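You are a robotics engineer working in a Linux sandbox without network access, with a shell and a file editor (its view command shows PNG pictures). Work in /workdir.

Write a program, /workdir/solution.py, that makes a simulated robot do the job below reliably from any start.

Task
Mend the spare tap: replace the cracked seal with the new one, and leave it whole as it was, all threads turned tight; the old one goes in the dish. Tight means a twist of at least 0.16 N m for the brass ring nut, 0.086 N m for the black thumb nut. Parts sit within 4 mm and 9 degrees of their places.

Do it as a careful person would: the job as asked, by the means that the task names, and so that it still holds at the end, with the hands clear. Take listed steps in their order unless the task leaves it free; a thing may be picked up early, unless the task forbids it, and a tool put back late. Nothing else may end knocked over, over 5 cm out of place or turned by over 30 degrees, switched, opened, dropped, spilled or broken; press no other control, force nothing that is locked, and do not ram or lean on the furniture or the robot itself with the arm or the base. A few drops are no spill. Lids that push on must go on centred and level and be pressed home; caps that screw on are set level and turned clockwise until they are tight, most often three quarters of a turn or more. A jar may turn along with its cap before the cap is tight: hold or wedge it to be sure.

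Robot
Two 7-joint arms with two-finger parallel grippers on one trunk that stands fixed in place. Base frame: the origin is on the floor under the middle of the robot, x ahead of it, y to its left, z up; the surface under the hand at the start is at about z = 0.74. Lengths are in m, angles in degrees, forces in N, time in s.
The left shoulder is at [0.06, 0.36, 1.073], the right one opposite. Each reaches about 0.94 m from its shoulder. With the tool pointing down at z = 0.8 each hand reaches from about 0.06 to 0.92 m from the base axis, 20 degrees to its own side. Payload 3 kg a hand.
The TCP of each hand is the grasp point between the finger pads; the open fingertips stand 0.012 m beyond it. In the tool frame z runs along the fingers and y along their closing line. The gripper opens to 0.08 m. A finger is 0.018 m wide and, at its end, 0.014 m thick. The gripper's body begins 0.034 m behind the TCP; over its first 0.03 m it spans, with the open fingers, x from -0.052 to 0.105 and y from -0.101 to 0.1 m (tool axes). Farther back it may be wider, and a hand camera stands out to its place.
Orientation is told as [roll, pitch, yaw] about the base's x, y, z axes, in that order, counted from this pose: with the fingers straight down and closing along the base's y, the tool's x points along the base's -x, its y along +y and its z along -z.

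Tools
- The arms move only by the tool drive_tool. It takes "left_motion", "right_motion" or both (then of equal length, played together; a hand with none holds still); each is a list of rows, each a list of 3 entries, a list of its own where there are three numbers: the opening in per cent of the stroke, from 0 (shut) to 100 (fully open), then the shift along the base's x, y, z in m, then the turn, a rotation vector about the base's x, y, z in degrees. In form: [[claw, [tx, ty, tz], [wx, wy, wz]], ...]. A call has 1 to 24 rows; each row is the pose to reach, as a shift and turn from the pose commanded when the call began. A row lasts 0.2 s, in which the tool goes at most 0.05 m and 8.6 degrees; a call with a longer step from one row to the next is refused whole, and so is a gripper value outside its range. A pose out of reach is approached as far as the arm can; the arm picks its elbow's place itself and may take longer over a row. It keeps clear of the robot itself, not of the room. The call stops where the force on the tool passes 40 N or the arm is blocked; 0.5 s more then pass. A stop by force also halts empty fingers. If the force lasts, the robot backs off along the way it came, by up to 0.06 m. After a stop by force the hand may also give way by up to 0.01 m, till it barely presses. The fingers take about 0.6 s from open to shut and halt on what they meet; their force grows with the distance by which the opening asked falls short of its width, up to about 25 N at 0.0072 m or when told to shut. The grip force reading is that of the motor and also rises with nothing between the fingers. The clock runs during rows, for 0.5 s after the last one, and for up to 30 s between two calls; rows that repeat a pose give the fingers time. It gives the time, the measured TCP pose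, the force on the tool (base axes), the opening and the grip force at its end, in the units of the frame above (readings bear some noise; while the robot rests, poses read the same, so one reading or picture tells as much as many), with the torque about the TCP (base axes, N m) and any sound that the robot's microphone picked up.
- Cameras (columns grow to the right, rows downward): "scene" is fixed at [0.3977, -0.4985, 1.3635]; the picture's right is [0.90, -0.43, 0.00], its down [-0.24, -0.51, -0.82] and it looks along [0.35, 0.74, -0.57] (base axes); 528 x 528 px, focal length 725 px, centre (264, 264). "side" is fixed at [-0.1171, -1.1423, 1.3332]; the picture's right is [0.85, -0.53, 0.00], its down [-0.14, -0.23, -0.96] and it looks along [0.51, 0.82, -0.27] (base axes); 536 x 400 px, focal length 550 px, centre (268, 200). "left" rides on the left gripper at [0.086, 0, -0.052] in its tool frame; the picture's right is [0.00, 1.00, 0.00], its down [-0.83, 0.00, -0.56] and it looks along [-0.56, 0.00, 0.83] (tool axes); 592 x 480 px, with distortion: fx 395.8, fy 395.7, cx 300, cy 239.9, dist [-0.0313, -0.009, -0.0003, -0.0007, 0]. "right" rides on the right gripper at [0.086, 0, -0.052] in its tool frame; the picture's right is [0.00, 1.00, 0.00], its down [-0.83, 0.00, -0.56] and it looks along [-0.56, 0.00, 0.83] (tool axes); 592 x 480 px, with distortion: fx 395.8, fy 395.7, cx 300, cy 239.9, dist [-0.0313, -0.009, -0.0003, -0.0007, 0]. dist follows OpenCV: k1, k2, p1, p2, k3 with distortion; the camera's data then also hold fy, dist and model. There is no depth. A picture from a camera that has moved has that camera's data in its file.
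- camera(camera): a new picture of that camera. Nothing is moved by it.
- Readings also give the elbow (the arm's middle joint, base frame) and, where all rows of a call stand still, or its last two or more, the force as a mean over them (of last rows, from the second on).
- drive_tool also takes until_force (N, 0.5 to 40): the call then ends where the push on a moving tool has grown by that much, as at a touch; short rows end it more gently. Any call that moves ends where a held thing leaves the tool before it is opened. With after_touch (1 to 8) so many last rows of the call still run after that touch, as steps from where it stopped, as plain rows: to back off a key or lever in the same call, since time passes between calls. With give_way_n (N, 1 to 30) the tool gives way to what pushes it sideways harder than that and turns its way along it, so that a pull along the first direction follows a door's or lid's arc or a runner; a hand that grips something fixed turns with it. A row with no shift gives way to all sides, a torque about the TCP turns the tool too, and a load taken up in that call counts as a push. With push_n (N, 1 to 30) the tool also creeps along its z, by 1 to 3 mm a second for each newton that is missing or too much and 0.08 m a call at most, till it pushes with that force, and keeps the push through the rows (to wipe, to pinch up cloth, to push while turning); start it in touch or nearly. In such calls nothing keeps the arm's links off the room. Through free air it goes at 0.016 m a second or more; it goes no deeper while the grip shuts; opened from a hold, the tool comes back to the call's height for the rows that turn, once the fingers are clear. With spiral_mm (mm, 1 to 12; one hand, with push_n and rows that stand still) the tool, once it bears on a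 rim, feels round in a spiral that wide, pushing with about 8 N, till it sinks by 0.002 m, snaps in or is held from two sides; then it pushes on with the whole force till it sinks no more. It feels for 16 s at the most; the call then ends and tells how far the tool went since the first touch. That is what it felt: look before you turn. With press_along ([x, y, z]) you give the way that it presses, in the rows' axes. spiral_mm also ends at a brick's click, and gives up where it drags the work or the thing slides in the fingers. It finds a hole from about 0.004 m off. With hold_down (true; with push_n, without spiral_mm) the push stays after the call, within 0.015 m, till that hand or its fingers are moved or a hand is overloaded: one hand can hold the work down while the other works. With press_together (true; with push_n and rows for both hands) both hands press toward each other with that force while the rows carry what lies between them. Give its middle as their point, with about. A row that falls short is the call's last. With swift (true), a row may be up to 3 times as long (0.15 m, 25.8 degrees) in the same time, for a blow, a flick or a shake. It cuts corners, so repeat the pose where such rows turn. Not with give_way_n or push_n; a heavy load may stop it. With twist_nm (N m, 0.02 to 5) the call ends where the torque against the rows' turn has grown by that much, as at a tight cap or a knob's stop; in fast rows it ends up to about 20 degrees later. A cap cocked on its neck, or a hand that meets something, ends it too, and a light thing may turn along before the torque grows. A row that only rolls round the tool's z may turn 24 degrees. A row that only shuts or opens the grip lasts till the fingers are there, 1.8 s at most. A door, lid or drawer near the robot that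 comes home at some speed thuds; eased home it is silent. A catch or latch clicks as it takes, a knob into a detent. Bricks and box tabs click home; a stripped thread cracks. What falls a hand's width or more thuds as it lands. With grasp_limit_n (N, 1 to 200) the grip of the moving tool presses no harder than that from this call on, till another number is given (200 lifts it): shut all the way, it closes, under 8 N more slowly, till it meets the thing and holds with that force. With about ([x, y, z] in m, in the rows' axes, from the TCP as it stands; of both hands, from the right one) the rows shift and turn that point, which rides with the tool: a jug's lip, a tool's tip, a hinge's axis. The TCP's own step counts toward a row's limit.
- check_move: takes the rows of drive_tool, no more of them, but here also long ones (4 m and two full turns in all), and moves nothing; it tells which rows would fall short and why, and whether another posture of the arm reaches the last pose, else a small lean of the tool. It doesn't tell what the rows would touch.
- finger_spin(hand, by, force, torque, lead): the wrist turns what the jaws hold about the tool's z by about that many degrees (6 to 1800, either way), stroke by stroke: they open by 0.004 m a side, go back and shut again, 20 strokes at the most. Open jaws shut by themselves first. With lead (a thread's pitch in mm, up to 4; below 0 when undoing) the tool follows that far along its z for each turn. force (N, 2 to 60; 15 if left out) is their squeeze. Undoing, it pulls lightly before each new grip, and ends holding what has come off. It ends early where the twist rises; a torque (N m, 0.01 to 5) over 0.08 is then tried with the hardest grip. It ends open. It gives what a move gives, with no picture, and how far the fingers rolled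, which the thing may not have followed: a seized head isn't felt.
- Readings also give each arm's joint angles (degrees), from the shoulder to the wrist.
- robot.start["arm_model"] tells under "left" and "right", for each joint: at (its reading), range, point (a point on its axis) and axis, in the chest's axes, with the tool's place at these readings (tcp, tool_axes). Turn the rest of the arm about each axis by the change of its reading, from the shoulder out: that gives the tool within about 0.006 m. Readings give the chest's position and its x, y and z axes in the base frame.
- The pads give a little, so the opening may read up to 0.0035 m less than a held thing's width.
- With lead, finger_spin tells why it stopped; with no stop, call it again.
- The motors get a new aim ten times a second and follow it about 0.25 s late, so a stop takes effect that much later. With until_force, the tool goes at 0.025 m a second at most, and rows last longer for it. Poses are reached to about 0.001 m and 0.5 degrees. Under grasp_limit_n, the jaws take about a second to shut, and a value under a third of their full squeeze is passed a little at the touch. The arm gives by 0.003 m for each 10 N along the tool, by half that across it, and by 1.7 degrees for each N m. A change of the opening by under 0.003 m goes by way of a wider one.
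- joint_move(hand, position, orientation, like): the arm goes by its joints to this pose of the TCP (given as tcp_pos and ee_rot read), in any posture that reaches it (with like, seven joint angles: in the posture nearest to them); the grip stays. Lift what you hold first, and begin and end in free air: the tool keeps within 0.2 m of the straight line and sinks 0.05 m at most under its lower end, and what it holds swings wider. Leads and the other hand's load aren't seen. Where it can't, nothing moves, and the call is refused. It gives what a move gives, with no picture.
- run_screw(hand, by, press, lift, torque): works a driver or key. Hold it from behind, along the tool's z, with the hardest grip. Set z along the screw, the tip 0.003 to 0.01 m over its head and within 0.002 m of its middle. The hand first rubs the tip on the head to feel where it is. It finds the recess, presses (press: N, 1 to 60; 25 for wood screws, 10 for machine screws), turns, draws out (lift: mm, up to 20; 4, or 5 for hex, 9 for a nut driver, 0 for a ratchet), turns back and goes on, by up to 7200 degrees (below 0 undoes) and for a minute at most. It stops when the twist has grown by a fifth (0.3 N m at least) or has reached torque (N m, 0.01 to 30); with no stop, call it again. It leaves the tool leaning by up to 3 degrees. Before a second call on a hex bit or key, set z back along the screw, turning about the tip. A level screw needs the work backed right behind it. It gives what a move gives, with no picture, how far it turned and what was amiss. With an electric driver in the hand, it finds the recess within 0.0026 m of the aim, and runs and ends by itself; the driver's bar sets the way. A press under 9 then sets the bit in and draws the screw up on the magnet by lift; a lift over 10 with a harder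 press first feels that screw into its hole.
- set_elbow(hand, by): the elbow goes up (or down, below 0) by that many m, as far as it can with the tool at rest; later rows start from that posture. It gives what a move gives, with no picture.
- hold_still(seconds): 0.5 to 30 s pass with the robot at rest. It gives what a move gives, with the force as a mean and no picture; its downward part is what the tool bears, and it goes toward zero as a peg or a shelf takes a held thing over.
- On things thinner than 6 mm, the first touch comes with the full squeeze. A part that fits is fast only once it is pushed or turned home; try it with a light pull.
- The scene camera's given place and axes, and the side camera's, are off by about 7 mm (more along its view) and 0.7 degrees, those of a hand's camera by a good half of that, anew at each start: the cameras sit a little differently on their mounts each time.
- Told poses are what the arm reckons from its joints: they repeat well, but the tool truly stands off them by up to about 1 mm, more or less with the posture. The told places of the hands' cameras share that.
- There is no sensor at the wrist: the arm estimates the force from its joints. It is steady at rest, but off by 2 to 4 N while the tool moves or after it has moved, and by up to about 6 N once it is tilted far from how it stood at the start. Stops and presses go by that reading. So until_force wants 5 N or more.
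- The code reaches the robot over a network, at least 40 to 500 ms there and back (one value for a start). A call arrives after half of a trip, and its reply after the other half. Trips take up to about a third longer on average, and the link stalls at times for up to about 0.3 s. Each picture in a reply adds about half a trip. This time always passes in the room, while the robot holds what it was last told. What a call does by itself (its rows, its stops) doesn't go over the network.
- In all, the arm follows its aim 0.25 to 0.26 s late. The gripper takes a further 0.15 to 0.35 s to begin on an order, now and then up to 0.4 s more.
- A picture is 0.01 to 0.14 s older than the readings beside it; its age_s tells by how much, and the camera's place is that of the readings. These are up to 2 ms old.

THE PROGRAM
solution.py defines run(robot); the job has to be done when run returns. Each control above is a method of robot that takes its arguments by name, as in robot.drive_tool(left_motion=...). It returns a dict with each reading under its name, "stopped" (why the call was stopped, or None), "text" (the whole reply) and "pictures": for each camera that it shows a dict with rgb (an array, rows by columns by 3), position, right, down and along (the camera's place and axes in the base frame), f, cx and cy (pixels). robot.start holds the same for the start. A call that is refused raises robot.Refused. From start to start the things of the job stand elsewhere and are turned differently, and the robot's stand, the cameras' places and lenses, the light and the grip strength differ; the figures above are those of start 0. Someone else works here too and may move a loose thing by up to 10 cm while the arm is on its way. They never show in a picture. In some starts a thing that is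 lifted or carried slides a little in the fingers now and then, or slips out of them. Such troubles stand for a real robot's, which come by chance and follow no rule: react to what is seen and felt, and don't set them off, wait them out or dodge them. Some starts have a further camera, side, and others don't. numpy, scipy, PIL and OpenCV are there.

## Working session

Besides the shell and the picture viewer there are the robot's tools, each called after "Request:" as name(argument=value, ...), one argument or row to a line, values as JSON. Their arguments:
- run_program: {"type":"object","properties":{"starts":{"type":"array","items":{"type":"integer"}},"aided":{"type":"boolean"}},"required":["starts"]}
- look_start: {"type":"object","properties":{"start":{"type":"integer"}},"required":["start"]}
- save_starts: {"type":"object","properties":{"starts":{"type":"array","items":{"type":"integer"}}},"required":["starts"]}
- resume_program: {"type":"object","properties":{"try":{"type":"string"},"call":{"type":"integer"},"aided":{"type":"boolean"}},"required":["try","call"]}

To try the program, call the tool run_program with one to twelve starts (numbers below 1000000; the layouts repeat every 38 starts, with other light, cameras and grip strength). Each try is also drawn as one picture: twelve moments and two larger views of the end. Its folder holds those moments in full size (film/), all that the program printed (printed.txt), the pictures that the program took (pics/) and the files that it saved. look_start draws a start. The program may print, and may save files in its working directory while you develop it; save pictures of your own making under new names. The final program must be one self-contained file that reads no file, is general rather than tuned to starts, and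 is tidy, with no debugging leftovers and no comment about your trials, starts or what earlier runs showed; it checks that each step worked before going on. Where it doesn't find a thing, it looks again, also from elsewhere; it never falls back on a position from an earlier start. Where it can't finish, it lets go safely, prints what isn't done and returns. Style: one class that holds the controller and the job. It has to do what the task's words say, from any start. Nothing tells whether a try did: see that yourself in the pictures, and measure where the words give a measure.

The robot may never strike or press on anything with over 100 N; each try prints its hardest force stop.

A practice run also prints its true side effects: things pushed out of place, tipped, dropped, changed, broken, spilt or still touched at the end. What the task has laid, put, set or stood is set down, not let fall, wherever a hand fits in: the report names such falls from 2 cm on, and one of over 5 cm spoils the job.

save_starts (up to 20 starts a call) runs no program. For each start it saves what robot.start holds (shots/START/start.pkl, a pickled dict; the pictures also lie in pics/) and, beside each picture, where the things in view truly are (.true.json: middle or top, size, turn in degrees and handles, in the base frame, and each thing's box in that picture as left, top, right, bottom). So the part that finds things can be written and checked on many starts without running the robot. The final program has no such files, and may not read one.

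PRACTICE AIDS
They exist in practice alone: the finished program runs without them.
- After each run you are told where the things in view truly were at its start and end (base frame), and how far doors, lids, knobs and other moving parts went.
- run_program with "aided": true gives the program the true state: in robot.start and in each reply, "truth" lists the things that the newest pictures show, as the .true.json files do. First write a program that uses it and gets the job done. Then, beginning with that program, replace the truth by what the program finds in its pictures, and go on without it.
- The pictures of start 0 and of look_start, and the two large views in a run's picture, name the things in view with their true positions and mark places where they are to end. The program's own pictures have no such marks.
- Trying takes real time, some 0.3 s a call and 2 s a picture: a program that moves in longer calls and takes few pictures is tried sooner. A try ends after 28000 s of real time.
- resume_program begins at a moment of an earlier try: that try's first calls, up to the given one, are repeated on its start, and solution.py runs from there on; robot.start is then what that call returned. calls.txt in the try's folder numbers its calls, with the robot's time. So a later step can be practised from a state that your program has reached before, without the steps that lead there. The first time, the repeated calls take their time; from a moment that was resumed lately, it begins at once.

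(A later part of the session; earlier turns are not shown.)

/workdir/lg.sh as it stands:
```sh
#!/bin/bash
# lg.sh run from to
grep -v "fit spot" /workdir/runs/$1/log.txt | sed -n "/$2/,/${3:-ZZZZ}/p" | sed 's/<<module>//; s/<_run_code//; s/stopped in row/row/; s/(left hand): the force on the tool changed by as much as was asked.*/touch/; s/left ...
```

```bash
cd /workdir && W=170 ./lg.sh 038_start35 "fit the ring" "not get tight" | grep -v "fit mg\|fit resem" | cut -c1-135 | head -120
```

```text
== fit the ring nut
#187 740s move n19 p[615.7 175.5 828.7] r[-0.2 -0.2 0.2] F[1 -1 0] Tz-0.10 w66.6 
#188 LOOK look<pick<fetch
 fit match RING [615.4 175.8 740] y0.2 t0 q0.57 d[0.2 0.2 0.5]
 fit match RING [615.5 175.8 739.9] y1.1 t0 q0.55 d[0.2 0.2 0.4]
 fit match RING [615.6 175.8 739.1] y-12.7 t0 q0.28 d[0.4 0.2 -0.5]
 fit match RING [615.6 175.8 739.2] y30.6 t0 q0.23 d[0.3 0.2 -0.3]
 fit match RING [615.9 175.8 739.5] y0.3 t1.2 q0.62 d[0.6 0.2 -0]
 fit match RING [616.1 175.8 738.4] y14.8 t2.6 q0.30 d[0.8 0.1 -1.1]
 fit match RING [616.2 175.7 738.3] y-14 t2.5 q0.33 d[0.9 0.1 -1.2]
 fit match RING [616.1 175.8 738.4] y29.7 t2.7 q0.27 d[0.9 0.1 -1.1]
 fit match RING [615.9 175.8 739.4] y0.3 t1.3 q0.63 d[0.7 0.2 -0.1]
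 fit match RING [616 175.8 739.3] y0.6 t1.4 q0.63 d[0.7 0.2 -0.2]
 fit match RING [615.4 175.9 739.2] y-11.8 t4.6 q0.33 d[0.1 0.2 -0.3]
 fit match RING [616.3 175.8 738.1] y31.1 t3.9 q0.27 d[1 0.1 -1.4]
 fit match RING [616 175.8 739.3] y0.3 t1.4 q0.63 d[-0 -0 0]
 fit match RING [615.9 175.8 738.7] y15.5 t2.6 q0.29 d[-0.1 -0.1 -0.7]
 fit match RING [615.9 175.7 738.7] y-14 t2.7 q0.31 d[-0.1 -0.1 -0.6]
 fit match RING [615.7 175.8 738.9] y30.9 t3.2 q0.27 d[-0.3 -0.1 -0.4]
#189 742s move n3 p[615.4 176.3 773.4] r[-0.1 0.1 0.1] F[1 1 -1] Tz-0.05 w66.6 
#190 744s feel n5 p[615.6 175.3 753.8] r[-0.1 0.1 0.1] F[-0 0 -0] Tz0.01 w66.6 
#191 746s shut n1 grasp=200 p[615.2 175.5 753.6] r[-0.1 0.1 0.1] F[-0 0 -0] Tz0.11 w44.5 
#192 747s move n2 p[615.9 175.9 783.3] r[-0.1 0.1 0.1] F[1 0 0] Tz-0.02 w44.5 
 T ring nut [616 175 776] y-30 t0 f0.77
#193 749s move n13 p[730 137.3 889.9] r[0 0.1 38.6] F[2 -0 1] Tz-0.09 w0 STOP row 9 (left hand): the held thing left the tool; the comm
 T ring nut [663 159 746] y-3 t0 f0.74
== the ring nut slipped out of the fingers
#194 751s set_opening<back_off n1 p[728.8 138.2 888.8] r[-0.1 0.1 38.2] F[0 -1 0] Tz0.04 w11.9 
#195 753s back_off n5 until=20 p[728.9 137.9 939.1] r[-0.1 0.1 38.2] F[1 -1 -0] Tz-0.12 w11.9 
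#196 756s move n10 p[604.2 206.4 1028.3] r[0.1 0.1 -0.3] F[1 -0 0] Tz0.01 w11.9 
#197 LOOK look<search<fetch
#198 760s move n9 p[644.2 165.5 909.9] r[0 0.1 -18.3] F[2 -0 0] Tz-0.05 w11.9 
#199 LOOK look<inspect<search
 fit match RING [663.2 160 739.7] y27 t0 q0.66 d[-0 0.2 0.2]
 fit match RING [663.3 159.9 739.6] y29.1 t0 q0.59 d[0 0.2 0.1]
 fit match RING [663.2 159.9 739.7] y25.9 t0 q0.66 d[-0.1 0.1 0.2]
 fit match RING [663.1 159.8 739.3] y56.6 t0 q0.26 d[-0.2 -0 -0.2]
 fit match RING [663.5 159.8 739.3] y27 t1.5 q0.70 d[0.3 0 -0.2]
 fit match RING [663.2 159.8 738.9] y42.1 t3.6 q0.37 d[-0 0 -0.6]
 fit match RING [663.2 159.8 739] y13.3 t3.6 q0.36 d[-0.1 0.1 -0.5]
 fit match RING [663.4 159.7 738.7] y57 t3.1 q0.31 d[0.1 -0 -0.8]
 fit match RING [663.6 159.8 739.1] y27 t1.7 q0.70 d[0.4 -0 -0.4]
 fit match RING [663.8 159.7 738.8] y27.9 t1.8 q0.69 d[0.5 -0 -0.6]
 fit match RING [663.5 159.7 739.3] y26.3 t1.7 q0.71 d[0.2 -0.1 -0.2]
 fit match RING [664.2 159.4 737.2] y55.4 t3.7 q0.33 d[0.9 -0.3 -2.3]
 fit match RING [663.5 159.7 739.3] y26.7 t1.7 q0.71 d[-0 0 -0]
 fit match RING [663.2 159.8 739] y41.2 t3.4 q0.37 d[-0.3 0.1 -0.3]
 fit match RING [663.2 159.8 739] y11.3 t3.3 q0.34 d[-0.3 0.1 -0.3]
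 fit match RING [663.3 159.8 738.9] y56.2 t3 q0.31 d[-0.2 0.1 -0.4]
#200 764s move n9 p[663.4 159.9 828.5] r[-0.1 0.2 25.8] F[1 1 1] Tz0.02 w66.3 
#201 LOOK look<pick<fetch
 fit match RING [663.2 159.7 739.7] y27.2 t0 q0.62 d[-0 -0.3 0.2]
 fit match RING [663.2 159.7 739.7] y27.9 t0 q0.60 d[-0 -0.3 0.2]
 fit match RING [663.2 159.7 739.1] y11.2 t0 q0.28 d[0 -0.2 -0.4]
 fit match RING [663.3 159.8 739.1] y57 t0 q0.25 d[0.1 -0.1 -0.4]
 fit match RING [663.6 159.8 739.1] y27.1 t1.3 q0.67 d[0.4 -0.1 -0.4]
 fit match RING [664 160 737.8] y39.7 t2.3 q0.35 d[0.8 0.1 -1.7]
 fit match RING [663.7 159.9 738.2] y11.1 t2.4 q0.33 d[0.5 -0 -1.3]
 fit match RING [663.5 159.8 738.5] y56.6 t2.9 q0.30 d[0.3 -0.1 -1]
 fit match RING [663.7 159.9 739] y27.2 t1.4 q0.67 d[0.5 -0.1 -0.5]
 fit match RING [663.7 159.9 739] y27.5 t1.4 q0.67 d[0.5 -0 -0.5]
 fit match RING [664.9 160.3 736.8] y13.8 t2 q0.35 d[1.7 0.4 -2.7]
 fit match RING [664.1 160 737.8] y57.2 t3.2 q0.31 d[0.9 0.1 -1.8]
 fit match RING [663.7 159.9 739] y27.2 t1.4 q0.67 d[0 0 -0]
 fit match RING [663.8 159.9 738.2] y42.7 t2.1 q0.32 d[0.1 0 -0.8]
 fit match RING [663.6 159.9 738.4] y11.9 t2.4 q0.33 d[-0.1 -0 -0.6]
 fit match RING [663.6 159.8 738.5] y57.1 t2.8 q0.30 d[-0.1 -0 -0.5]
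#202 766s move n3 p[663.7 159.1 774] r[0 -0.2 27.3] F[1 0 1] Tz-0.15 w66.3 
#203 768s feel n6 p[662.7 160 753] r[0.1 -0.1 27.3] F[-1 2 0] Tz-0.14 w66.3 
#204 770s shut n1 grasp=200 p[663.2 159.9 753.3] r[0.1 -0.2 27.3] F[-0 1 1] Tz-0.20 w44.5 
#205 771s move n2 p[663.3 160 783.4] r[0.1 -0.2 27.3] F[0 2 -2] Tz-0.09 w44.5 
 T ring nut [663 159 776] y-3 t0 f0.77
#206 773s move n11 p[795.9 115.3 908.4] r[0 -0.2 59.8] F[0 0 -1] Tz-0.03 w44.5 
 T ring nut [796 114 901] y30 t0 f0.895
#207 LOOK look<lower_onto_post<put_on_post
 fit match RING [796.3 114.9 894.5] y59.7 t0.2 q0.67 d[0.2 -0.2 -0.1]
 fit match RING [796.6 115.4 894] y74.8 t0.1 q0.34 d[0.6 0.3 -0.6]
 fit match RING [796.6 115.4 894] y45.4 t0.2 q0.34 d[0.6 0.4 -0.6]
 fit match RING [796.6 115.4 894] y89.6 t0.1 q0.31 d[0.6 0.3 -0.6]
 fit match RING [796.3 114.9 894.4] y59.7 t0.3 q0.67 d[0.3 -0.2 -0.2]
 fit match RING [796.7 115.5 893.8] y69.3 t0.7 q0.40 d[0.7 0.4 -0.8]
 fit match RING [796.7 115.4 893.9] y46.8 t0.8 q0.37 d[0.6 0.3 -0.7]
 fit match RING [796.8 115.5 893.8] y86.1 t0.7 q0.31 d[0.7 0.5 -0.8]
 fit match RING [796.3 114.9 894.4] y59.7 t0.3 q0.67 d[0 0 -0]
 fit match RING [796.7 115.4 894] y74.7 t0.2 q0.34 d[0.4 0.5 -0.5]
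 fit match RING [796.5 115.2 894] y45.8 t0.9 q0.35 d[0.2 0.3 -0.4]
 fit match RING [796.7 115.5 894] y89.4 t0.2 q0.31 d[0.4 0.6 -0.5]
#208 775s move n2 p[795 115.9 894.9] r[0 -0.2 59.8] F[1 0 1] Tz-0.07 w44.5 
 T ring nut [795 114 887] y30 t0 f0.881
#209 778s feel n11 p[795.2 116.7 853.6] r[0.1 0.1 60.1] F[1 -0 -1] Tz-0.08 w44.5 
 T ring nut [795 115 846] y30 t0 f0.84
#210 784s wiggle n24 p[795.6 115.6 850.7] r[0.1 0.1 60.1] F[-0 0 -1] Tz-0.20 w44.5 
 T ring nut [795 114 843] y30 t0 f0.837
#211 789s wiggle n24 p[795.3 116.4 848.9] r[0 0 60.1] F[2 1 3] Tz-0.16 w44.5 
 T ring nut [795 115 841] y30 t0 f0.835
#212 LOOK look<lower_onto_post<put_on_post
 fit match RING [795.7 115.5 834.7] y60.1 t0.2 q0.46 d[0.1 -0.4 -0.3]
 fit match RING [796.2 116.1 834.1] y75 t0.2 q0.24 d[0.5 0.2 -0.8]
 fit match RING [795.8 115.5 834.4] y45 t0.1 q0.21 d[0.2 -0.4 -0.6]
 fit match RING [795.9 115.7 834.3] y89.6 t0.3 q0.22 d[0.2 -0.2 -0.6]
 fit match RING [795.7 115.6 834.7] y60.1 t0.3 q0.46 d[0.1 -0.4 -0.3]
 fit match RING [796.4 116.5 833.8] y71.6 t0.7 q0.28 d[0.8 0.5 -1.2]
 fit match RING [796.6 116.7 833.6] y53.5 t1.7 q0.28 d[1 0.8 -1.4]
 fit match RING [796.5 116.6 834] y84.4 t2.2 q0.21 d[0.9 0.7 -1]
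 fit match RING [795.7 115.6 834.7] y60.1 t0.3 q0.46 d[-0 -0 0]
 fit match RING [796.1 116.1 834.1] y74.1 t0.5 q0.24 d[0.4 0.5 -0.5]
 fit match RING [795.9 115.6 834.3] y44.9 t0.4 q0.21 d[0.2 0.1 -0.4]
 fit match RING [795.9 115.7 834.3] y89.6 t0.4 q0.21 d[0.2 0.2 -0.4]
#213 795s start_thread n24 p[794.1 114 848] r[-0.2 0 -120] F[-7 1 5] Tz-0.13 w44.5 
 T ring nut [795 115 840] y-150 t0 f0.834
#214 796s resists_pull n3 p[794.1 114 848] r[-0.2 0 -120] F[-3 -1 -2] Tz-0.16 w44.5 
#215 797s resists_pull n3 p[794.1 114 848] r[-0.2 0 -120] F[-6 0 4] Tz-0.19 w44.5 
#216 799s set_opening n1 p[794 114.1 847.9] r[-0.2 0 -120] F[2 -0 1] Tz-0.21 w66.3 
#217 800s move n2 p[796.1 114.7 878.9] r[-0.2 0 -120.1] F[1 -2 0] Tz-0.25 w66.3 
#218 804s move n19 p[796.2 115.9 878.8] r[0 0.1 0.1] F[1 -1 -0] Tz-0.04 w66.3 
#219 LOOK look<grip_nut<tighten
 fit match RING [795.6 115.4 834.2] y-120.3 t0.2 q0.47 d[-0.1 -0.1 0.4]
 fit match RING [795.6 115.5 834.2] y-119.9 t0.3 q0.47 d[-0.1 -0 0.4]
 fit match RING [795.7 115.4 834.1] y-120.6 t0.3 q0.47 d[-0 -0.1 0.3]
 fit match RING [795.7 115.3 833.4] y-91 t1.6 q0.21 d[0 -0.2 -0.4]
```

```bash
cd /workdir && W=200 ./lg.sh 038_start35 "^#219 " "not get tight" | awk '/fit match/{if(!f)print; f=1; next} {f=0; print}' | cut -c1-175 | head -75; echo; W=200 ./lg.sh 038_start35 "take off the ring" "take off the spout" | grep -m3 "fit match"; grep "touch_tap" runs/038_start35/log.txt | cut -c1-150; tail -2 runs/038_start35/log.txt
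```

```text
#219 LOOK look<grip_nut<tighten
 fit match RING [795.6 115.4 834.2] y-120.3 t0.2 q0.47 d[-0.1 -0.1 0.4]
#220 807s move n9 p[795.7 115.6 873.1] r[0 0.1 59.7] F[2 -0 2] Tz0.04 w66.3 
#221 809s feel n7 p[795.7 115.3 848] r[0 0.1 59.6] F[2 -0 2] Tz-0.12 w66.3 
#222 854s spin by=720 lead=1.5 torqu=0.3 force=15 p[795.2 115.6 845.1] r[0 -0.2 -121] F[1 2 1] Tz-0.02 w67.7 ['fingers rolled: 720'] 
 T ring nut [795 115 837] y-151 t0 f0.831
#223 908s spin by=720 lead=1.5 torqu=0.3 force=15 p[795.1 115.4 841.7] r[-0.3 -0.6 -121.9] F[0 -0 -0] Tz-0.21 w67.7 ['fingers rolled: 720'] 
 T ring nut [795 115 834] y-152 t0 f0.828
#224 960s spin by=720 lead=1.5 torqu=0.3 force=15 p[794.7 115.7 839.3] r[-0.6 0 -62.7] F[1 -0 -0] Tz-0.06 w67.7 ['fingers rolled: 540'] STOP the twist at the wrist rose to the
 T new seal [795 115 776] y-104 t1 f0.771
 T spout [759 62 813] y-125 t2 f0.776
 T ring nut [795 115 832] y29 t0 f0.826
#225 961s set_opening n1 p[794.7 115.7 839.3] r[-0.6 0 -62.7] F[1 -0 -0] Tz-0.11 w66.6 
#226 962s move n2 p[795 115.7 870.5] r[-0.5 0 -62.7] F[1 -0 1] Tz0.03 w66.6 
#227 965s move n11 p[795.7 114.7 870.5] r[-0.1 0.2 0.3] F[1 1 0] Tz-0.03 w66.6 
#228 LOOK look<grip_nut<tighten
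 fit match RING [795.6 115.5 826] y-61.3 t0.3 q0.44 d[-0.1 0 0.7]
#229 968s move n9 p[795.7 115.1 864.8] r[-0.1 -0.2 59] F[2 -0 0] Tz-0.14 w66.6 
#230 970s feel n7 p[795.8 115 839.6] r[0 -0.2 58.9] F[2 -1 0] Tz-0.10 w66.6 
#231 971s move n2 p[795.4 115.1 871.6] r[-0.1 -0.2 58.9] F[-1 1 0] Tz-0.05 w66.6 
#232 974s move n11 p[796 115.6 870.5] r[0.1 -0.2 0.1] F[-0 -0 0] Tz-0.04 w66.6 
#233 LOOK look<grip_nut<tighten
 fit match RING [795.5 115.5 826] y-61.5 t0.3 q0.44 d[-0.2 0 0]
#234 976s move n9 p[796 115.6 864.9] r[-0.2 0.2 58.5] F[1 0 1] Tz-0.02 w66.6 
#235 978s feel n7 p[795.3 115.2 840.4] r[-0.2 0.2 58.4] F[2 0 1] Tz0.07 w66.6 
#236 991s spin by=720 lead=1.5 torqu=0.3 force=15 p[795 116 840.5] r[-0.1 0.2 58.4] F[1 0 0] Tz-0.22 w67.7 ['fingers rolled: 1'] STOP the twist at the wrist rose to the torque
#237 993s set_opening n1 p[795 116 840.5] r[-0.1 0.2 58.4] F[1 0 0] Tz-0.25 w66.6 
#238 994s move n2 p[795.3 116.2 871.8] r[-0.1 0.2 58.4] F[0 -1 0] Tz-0.09 w66.6 
#239 996s move n11 p[795.9 115.5 871.6] r[-0.2 -0.2 0] F[0 1 1] Tz-0.02 w66.6 
#240 LOOK look<grip_nut<tighten
 fit match RING [795.4 115.4 826.3] y58.7 t0.5 q0.45 d[-0.2 -0.1 -0.2]
#241 999s move n9 p[795.8 115.4 865.4] r[-0.2 0 58.8] F[0 -1 2] Tz-0.09 w66.6 
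#242 1001s feel n7 p[795.7 115.3 839.2] r[-0.2 0 58.7] F[2 1 1] Tz0.05 w66.6 
#243 1002s move n2 p[795.7 115.6 871.3] r[0.2 0 58.7] F[2 1 1] Tz-0.08 w66.6 
#244 1005s move n11 p[795.4 115.1 871] r[-0.1 0.2 -0.2] F[2 1 -0] Tz0.06 w66.6 
#245 LOOK look<grip_nut<tighten
 fit match RING [795.3 115.3 826.1] y58.6 t0.3 q0.44 d[-0.4 -0.2 -0.1]
#246 1008s move n9 p[795.6 115.5 865.1] r[0.1 0 58.7] F[1 -0 0] Tz0.11 w66.6 
#247 1010s feel n7 p[795.4 115.8 839.7] r[0.1 0 58.7] F[2 0 2] Tz0.04 w66.6 
#248 1024s spin by=720 lead=1.5 torqu=0.3 force=15 p[795.1 116.2 839.9] r[0.1 -0.1 58.7] F[0 -0 1] Tz-0.06 w67.7 ['fingers rolled: 0'] STOP the twist at the wrist rose to the 
#249 1025s set_opening n1 p[795.1 116.2 839.9] r[0.1 -0.1 58.7] F[0 -1 1] Tz-0.05 w66.6 
#250 1026s move n2 p[795.2 115.7 871] r[0.1 -0.1 58.7] F[1 -0 0] Tz-0.09 w66.6 
#251 1029s move n11 p[795.7 115.2 870.9] r[0.2 0 -0.4] F[0 -1 -1] Tz-0.06 w66.6 
#252 LOOK look<grip_nut<tighten
 fit match RING [795.6 115.4 826.2] y58.8 t0.3 q0.44 d[-0.1 -0.1 0.3]
#253 1032s move n9 p[795.9 115.6 865.2] r[0 0 58.6] F[1 2 2] Tz-0.11 w66.6 
#254 1034s feel n7 p[795.7 115.1 840.3] r[0 0 58.5] F[2 0 2] Tz-0.08 w66.6 
#255 1034s move n2 p[795.7 115.6 871.3] r[0 0 58.5] F[-0 1 1] Tz-0.24 w66.6 
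#256 1037s move n11 p[795.4 114.9 871.3] r[0.2 0.1 0] F[1 -0 1] Tz-0.11 w66.6 
#257 LOOK look<grip_nut<tighten
 fit match RING [795.4 115.4 826.1] y58.9 t0.4 q0.45 d[-0.3 -0.1 -0.1]
#258 1040s move n9 p[795.5 115.1 865.6] r[0 0.1 58.9] F[1 1 1] Tz0.06 w66.6 
#259 1042s feel n7 p[795.5 115.5 839.9] r[0 0.1 58.8] F[2 1 0] Tz-0.14 w66.6 
#260 1055s spin by=720 lead=1.5 torqu=0.3 force=15 p[795 116 839.7] r[0.1 0.1 58.6] F[1 1 2] Tz-0.18 w67.7 ['fingers rolled: 1'] STOP the twist at the wrist rose to the torque
 T spout [759 63 813] y-125 t2 f0.776
#261 1056s set_opening n1 p[795 115.9 839.7] r[0.1 0.1 58.6] F[1 1 2] Tz-0.20 w66.6 
#262 1058s move n2 p[795 116.1 871] r[0.1 0.1 58.6] F[0 2 1] Tz0.01 w66.6 
#263 1060s move n11 p[795.7 114.8 870.7] r[0 -0.3 -0.2] F[2 -0 1] Tz-0.03 w66.6 
#264 LOOK look<grip_nut<tighten
 fit match RING [795.6 115.4 826] y58.7 t0.3 q0.44 d[-0.1 -0.1 0.3]
#265 1063s move n9 p[795.5 115.1 865.2] r[0 -0.1 58.5] F[1 2 1] Tz-0.03 w66.6 
#266 1065s feel n7 p[795.3 115.2 839.4] r[0 -0.1 58.5] F[2 0 1] Tz-0.01 w66.6 
#267 1066s move n2 p[796 115.1 870.7] r[-0.1 -0.1 58.4] F[1 1 1] Tz-0.02 w66.6 
#268 1069s move n11 p[796.1 115.6 871] r[-0.1 0.3 0] F[2 -0 0] Tz-0.11 w66.6 
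#269 LOOK look<grip_nut<tighten
 fit match RING [795.3 115.5 826.1] y58.5 t0.3 q0.45 d[-0.4 -0 0.1]
#270 1072s move n9 p[796.2 115.7 864.9] r[0 0.1 58.6] F[2 2 2] Tz-0.01 w66.6 
#271 1074s feel n7 p[794.8 115.3 840.8] r[0 0.1 58.6] F[2 -0 2] Tz-0.13 w66.6 
#272 1087s spin by=720 lead=1.5 torqu=0.3 force=15 p[795.7 116.4 840.7] r[0.1 0 58.7] F[1 2 1] Tz-0.10 w67.7 ['fingers rolled: 1'] STOP the twist at the wrist rose to the torq
 T spout [759 62 813] y-125 t2 f0.776
#273 1088s set_opening n1 p[795.7 116.4 840.7] r[0.1 0 58.7] F[1 2 1] Tz-0.07 w66.6 
#274 1090s move n2 p[795.3 116.3 872.2] r[0.1 0 58.7] F[-1 1 0] Tz0.00 w66.6 
#275 1092s move n11 p[795.5 115.4 871.3] r[0.2 0 -0.3] F[2 -0 0] Tz-0.01 w66.6 
#276 LOOK look<grip_nut<tighten
 fit match RING [795.4 115.5 826] y58.7 t0.3 q0.45 d[-0.3 -0 -0.7]

 fit match RING [795.6 115.1 824.9] y-0 t0.3 q0.59 d[-0.1 -0.4 -0.6]
 fit match RING [795.6 115.2 824.9] y0.2 t0.4 q0.58 d[-0.1 -0.4 -0.6]
 fit match RING [795.5 115.1 824.9] y-0.3 t0.3 q0.59 d[-0.2 -0.4 -0.6]
#26 46s set_opening<touch_tap<survey left_=1 p[795.7 116.1 908.0] r[-0.1 -0.1 59.8] F[1 -1 -1] Tz-0.02 w0.0  
#27 47s move<touch_tap<survey left_=2 p[795.7 115.6 897.8] r[-0.1 -0.1 59.8] F[2 -1 -1] Tz-0.20 w0.0  
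#28 49s feel<touch_tap<survey left_=9 until=7.0 p[795.9 115.5 889.5] r[0.0 -0.1 59.8] F[2 -0 -2] Tz-0.04 w0.0  STOP stopped in row 8 (left hand): the 
#29 50s move<touch_tap<survey left_=2 p[795.5 115.6 909.8] r[-0.1 -0.1 59.8] F[2 1 0] Tz0.03 w0.0  
#30 52s set_opening<touch_tap<survey left_=1 p[795.6 115.6 909.8] r[-0.1 -0.1 59.8] F[2 1 0] Tz0.03 w79.9  
tap [795.7 115.5 739.5] y-0.0 t0.0 mount [3.8 2.5 -0.7] {'handle': '[795.7 115.5 851.5] y-179.6 t0.0', 'spout': '[795.7 115.5 779.5] y-124.9 t0.0'}
== real 3004s cpu 76s sim 1937s calls 590
```

```bash
cd /workdir && W=200 ./lg.sh 038_start25 "^#192 " "^#200 " | grep -v "fit " | cut -c1-200; echo ----; W=200 ./lg.sh 038_start46 "fit the new seal" "fit the spout" | cut -c1-140 | grep -v "fit mg" | sed -n 28,80p
```

```text
#192 764s move n2 p[794.7 114.7 896] r[0.3 0.1 59.8] F[-0 -1 -1] Tz0.04 w44.2 
 T ring nut [795 115 888] y30 t0 f0.881
#193 766s feel n11 p[794.7 113.9 854.5] r[0.3 0.1 59.8] F[0 0 1] Tz0.00 w44.2 
 T ring nut [795 114 846] y30 t0 f0.84
#194 772s wiggle n24 p[795.2 114.9 851.3] r[0.3 0.2 59.8] F[-0 0 -0] Tz-0.02 w44.2 
 T ring nut [795 115 843] y30 t0 f0.837
#195 773s wiggle n24 p[795.2 115.1 851.8] r[0.7 -0.1 59.8] F[-1 -0 -0] Tz0.05 w44.2 STOP row 4 (left hand): the force on the tool passed its limit at 40 N (the readings
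 T ring nut [795 115 844] y30 t1 f0.837
#196 775s move n3 p[795 114.8 909.1] r[0.7 -0.1 59.8] F[0 2 -1] Tz-0.07 w44.2 
 T ring nut [795 115 901] y30 t1 f0.894
#197 776s move n4 p[794.6 114.1 909.2] r[0.1 0.1 59.9] F[0 1 -0] Tz-0.03 w44.2 
 T ring nut [795 114 901] y30 t0 f0.895
#198 LOOK look<lower_onto_post<put_on_post
#199 778s move n2 p[794.7 114.1 895.4] r[0.1 0.1 59.9] F[1 1 0] Tz-0.08 w44.2 
 T ring nut [795 114 887] y30 t0 f0.881
#200 781s feel n11 p[794.8 114.2 854.4] r[0 0.1 59.9] F[1 -1 0] Tz0.03 w44.2 
----
#147 LOOK look<park<fetch
 fit match SEAL [674.2 -74.7 738.9] y-60 t0 q0.71 d[0.2 0.8 -1.3]
 fit match SEAL [674.4 -75.1 738.3] y-60 t0.7 q0.73 d[0.4 0.5 -1.9]
 fit match SEAL [674.4 -75.1 738.2] y-60 t0.7 q0.73 d[0.4 0.4 -2]
 fit match SEAL [674.4 -75.1 738.2] y-60 t0.8 q0.73 d[0 -0 -0.1]
#148 651s move n24 p[673.2 7.9 940.2] r[-0.2 33.2 93.6] F[2 2 1] Tz0.03 w64.3 
#149 653s move n8 p[671.6 -70.2 831.7] r[0.2 49.9 120.1] F[1 2 0] Tz0.01 w64.3 
#150 LOOK look<pick<fetch
 fit match SEAL [673.7 -74.1 739.2] y120 t0 q0.55 d[-0.5 0.7 -1]
 fit match SEAL [673.8 -74.2 738.7] y120 t1.9 q0.60 d[-0.4 0.6 -1.5]
 fit match SEAL [674 -74.2 738.7] y120 t3.1 q0.61 d[-0.2 0.6 -1.5]
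 fit match SEAL [674 -74.2 738.6] y120 t3.2 q0.61 d[0 0 -0.1]
#151 654s move n3 p[671.3 -70 776.3] r[-0.3 50 119.5] F[0 3 -0] Tz-0.23 w64.3 
#152 656s feel n6 p[670.9 -69.7 755.8] r[-0.2 50 120.1] F[1 1 0] Tz-0.33 w64.3 
#153 658s shut n1 grasp=200 p[670.9 -69.8 755.9] r[-0.2 50 120.1] F[1 2 -0] Tz-0.41 w48.2 
 T new seal [674 -75 746] y136 t1 f0.741
#154 659s move n3 p[670.5 -69.6 831] r[-0.2 50 120.1] F[1 2 -1] Tz-0.38 w48.2 
 T new seal [674 -74 821] y136 t1 f0.816
#155 662s move n13 p[791.2 119.1 910.6] r[-0.2 50 120.1] F[2 2 1] Tz-0.24 w48.2 
 T new seal [794 114 901] y136 t1 f0.896
#156 LOOK look<lower_onto_post<put_on_post
 T new seal [794 115 901] y136 t1 f0.896
 fit match SEAL [793.6 114.3 895] y120 t0.2 q0.72 d[-0.5 -0.5 0.1]
 fit match SEAL [793.6 114.3 895.1] y120 t0.7 q0.73 d[-0.4 -0.5 0.2]
 fit match SEAL [793.6 114.3 895.1] y120 t0.7 q0.73 d[-0 0 0]
 fit post_offset POST [794.3 114.4 740.2] y-0.1 t0 q0.66 d[0.3 -0.1 0]
#157 663s move n2 p[791.9 119 897.2] r[-0.2 50 120.1] F[-0 2 0] Tz-0.26 w48.2 
 T new seal [795 114 887] y136 t1 f0.882
#158 667s feel n14 p[792.2 119.6 844] r[-0.1 50 119.6] F[-0 1 1] Tz0.02 w48.2 
 T new seal [795 115 834] y136 t1 f0.829
#159 672s wiggle n24 p[792.3 118.8 841.3] r[-0.2 50 119.6] F[2 2 0] Tz-0.10 w48.2 
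 T new seal [796 114 831] y136 t1 f0.826
#160 677s wiggle n24 p[792.7 119.4 838.4] r[-0.1 50 119.6] F[0 2 -1] Tz-0.14 w48.2 
 T new seal [796 115 828] y136 t1 f0.823
#161 681s feel n14 p[792.4 119.4 785.6] r[-0.2 50 119.6] F[-0 2 2] Tz-0.25 w48.2 
 T new seal [796 115 776] y136 t1 f0.771
#162 LOOK look<lower_onto_post<put_on_post
 fit match SEAL [795.1 114.8 770] y119.5 t0.2 q0.12 d[0.4 0.2 -0]
 fit match SEAL [794.6 114.3 770.2] y119.4 t6.2 q0.15 d[-0.1 -0.3 0.1]
 fit match SEAL [794.6 114.3 770.2] y119.4 t6.4 q0.13 d[0 -0 0.1]
#163 682s set_opening n1 p[792.4 119.4 785.6] r[-0.2 50 119.6] F[1 1 1] Tz-0.21 w65.2 
 T new seal [795 115 775] y136 t0 f0.771
#164 684s move n5 p[791.7 119.3 920] r[-0.1 50 119.6] F[1 0 -1] Tz-0.06 w65.2 
#165 688s move n21 p[794 113.9 920.2] r[0.1 0.1 -0.2] F[0 1 -0] Tz0.03 w65.2 
#166 LOOK look<view_post<check_seat
 fit match SEAL [795.1 114.7 768.4] y119.5 t1.5 q0.40 d[0.4 0.1 -1.6]
#167 693s move n21 p[792.8 119.7 911.6] r[0.2 49.9 120.1] F[1 2 1] Tz-0.32 w65.2 
#168 LOOK look<take_from_post<install
 fit match SEAL [794.1 115.7 769.7] y119.5 t1.4 q0.36 d[-1 1 1.3]
 fit post_offset POST [794.1 114.6 740.2] y-0.1 t0 q0.67 d[0.1 0.2 0]
#169 695s move n5 p[791.8 119 806.8] r[0.2 49.9 120.1] F[2 0 -0] Tz-0.21 w65.2 
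#170 697s feel n5 p[791.8 118.9 787.6] r[0.2 49.9 120.1] F[1 2 1] Tz-0.08 w65.2 
#171 698s shut n1 grasp=200 p[791.7 119.4 787.2] r[-0.3 50.2 119.8] F[1 3 0] Tz-0.17 w47.9 
```

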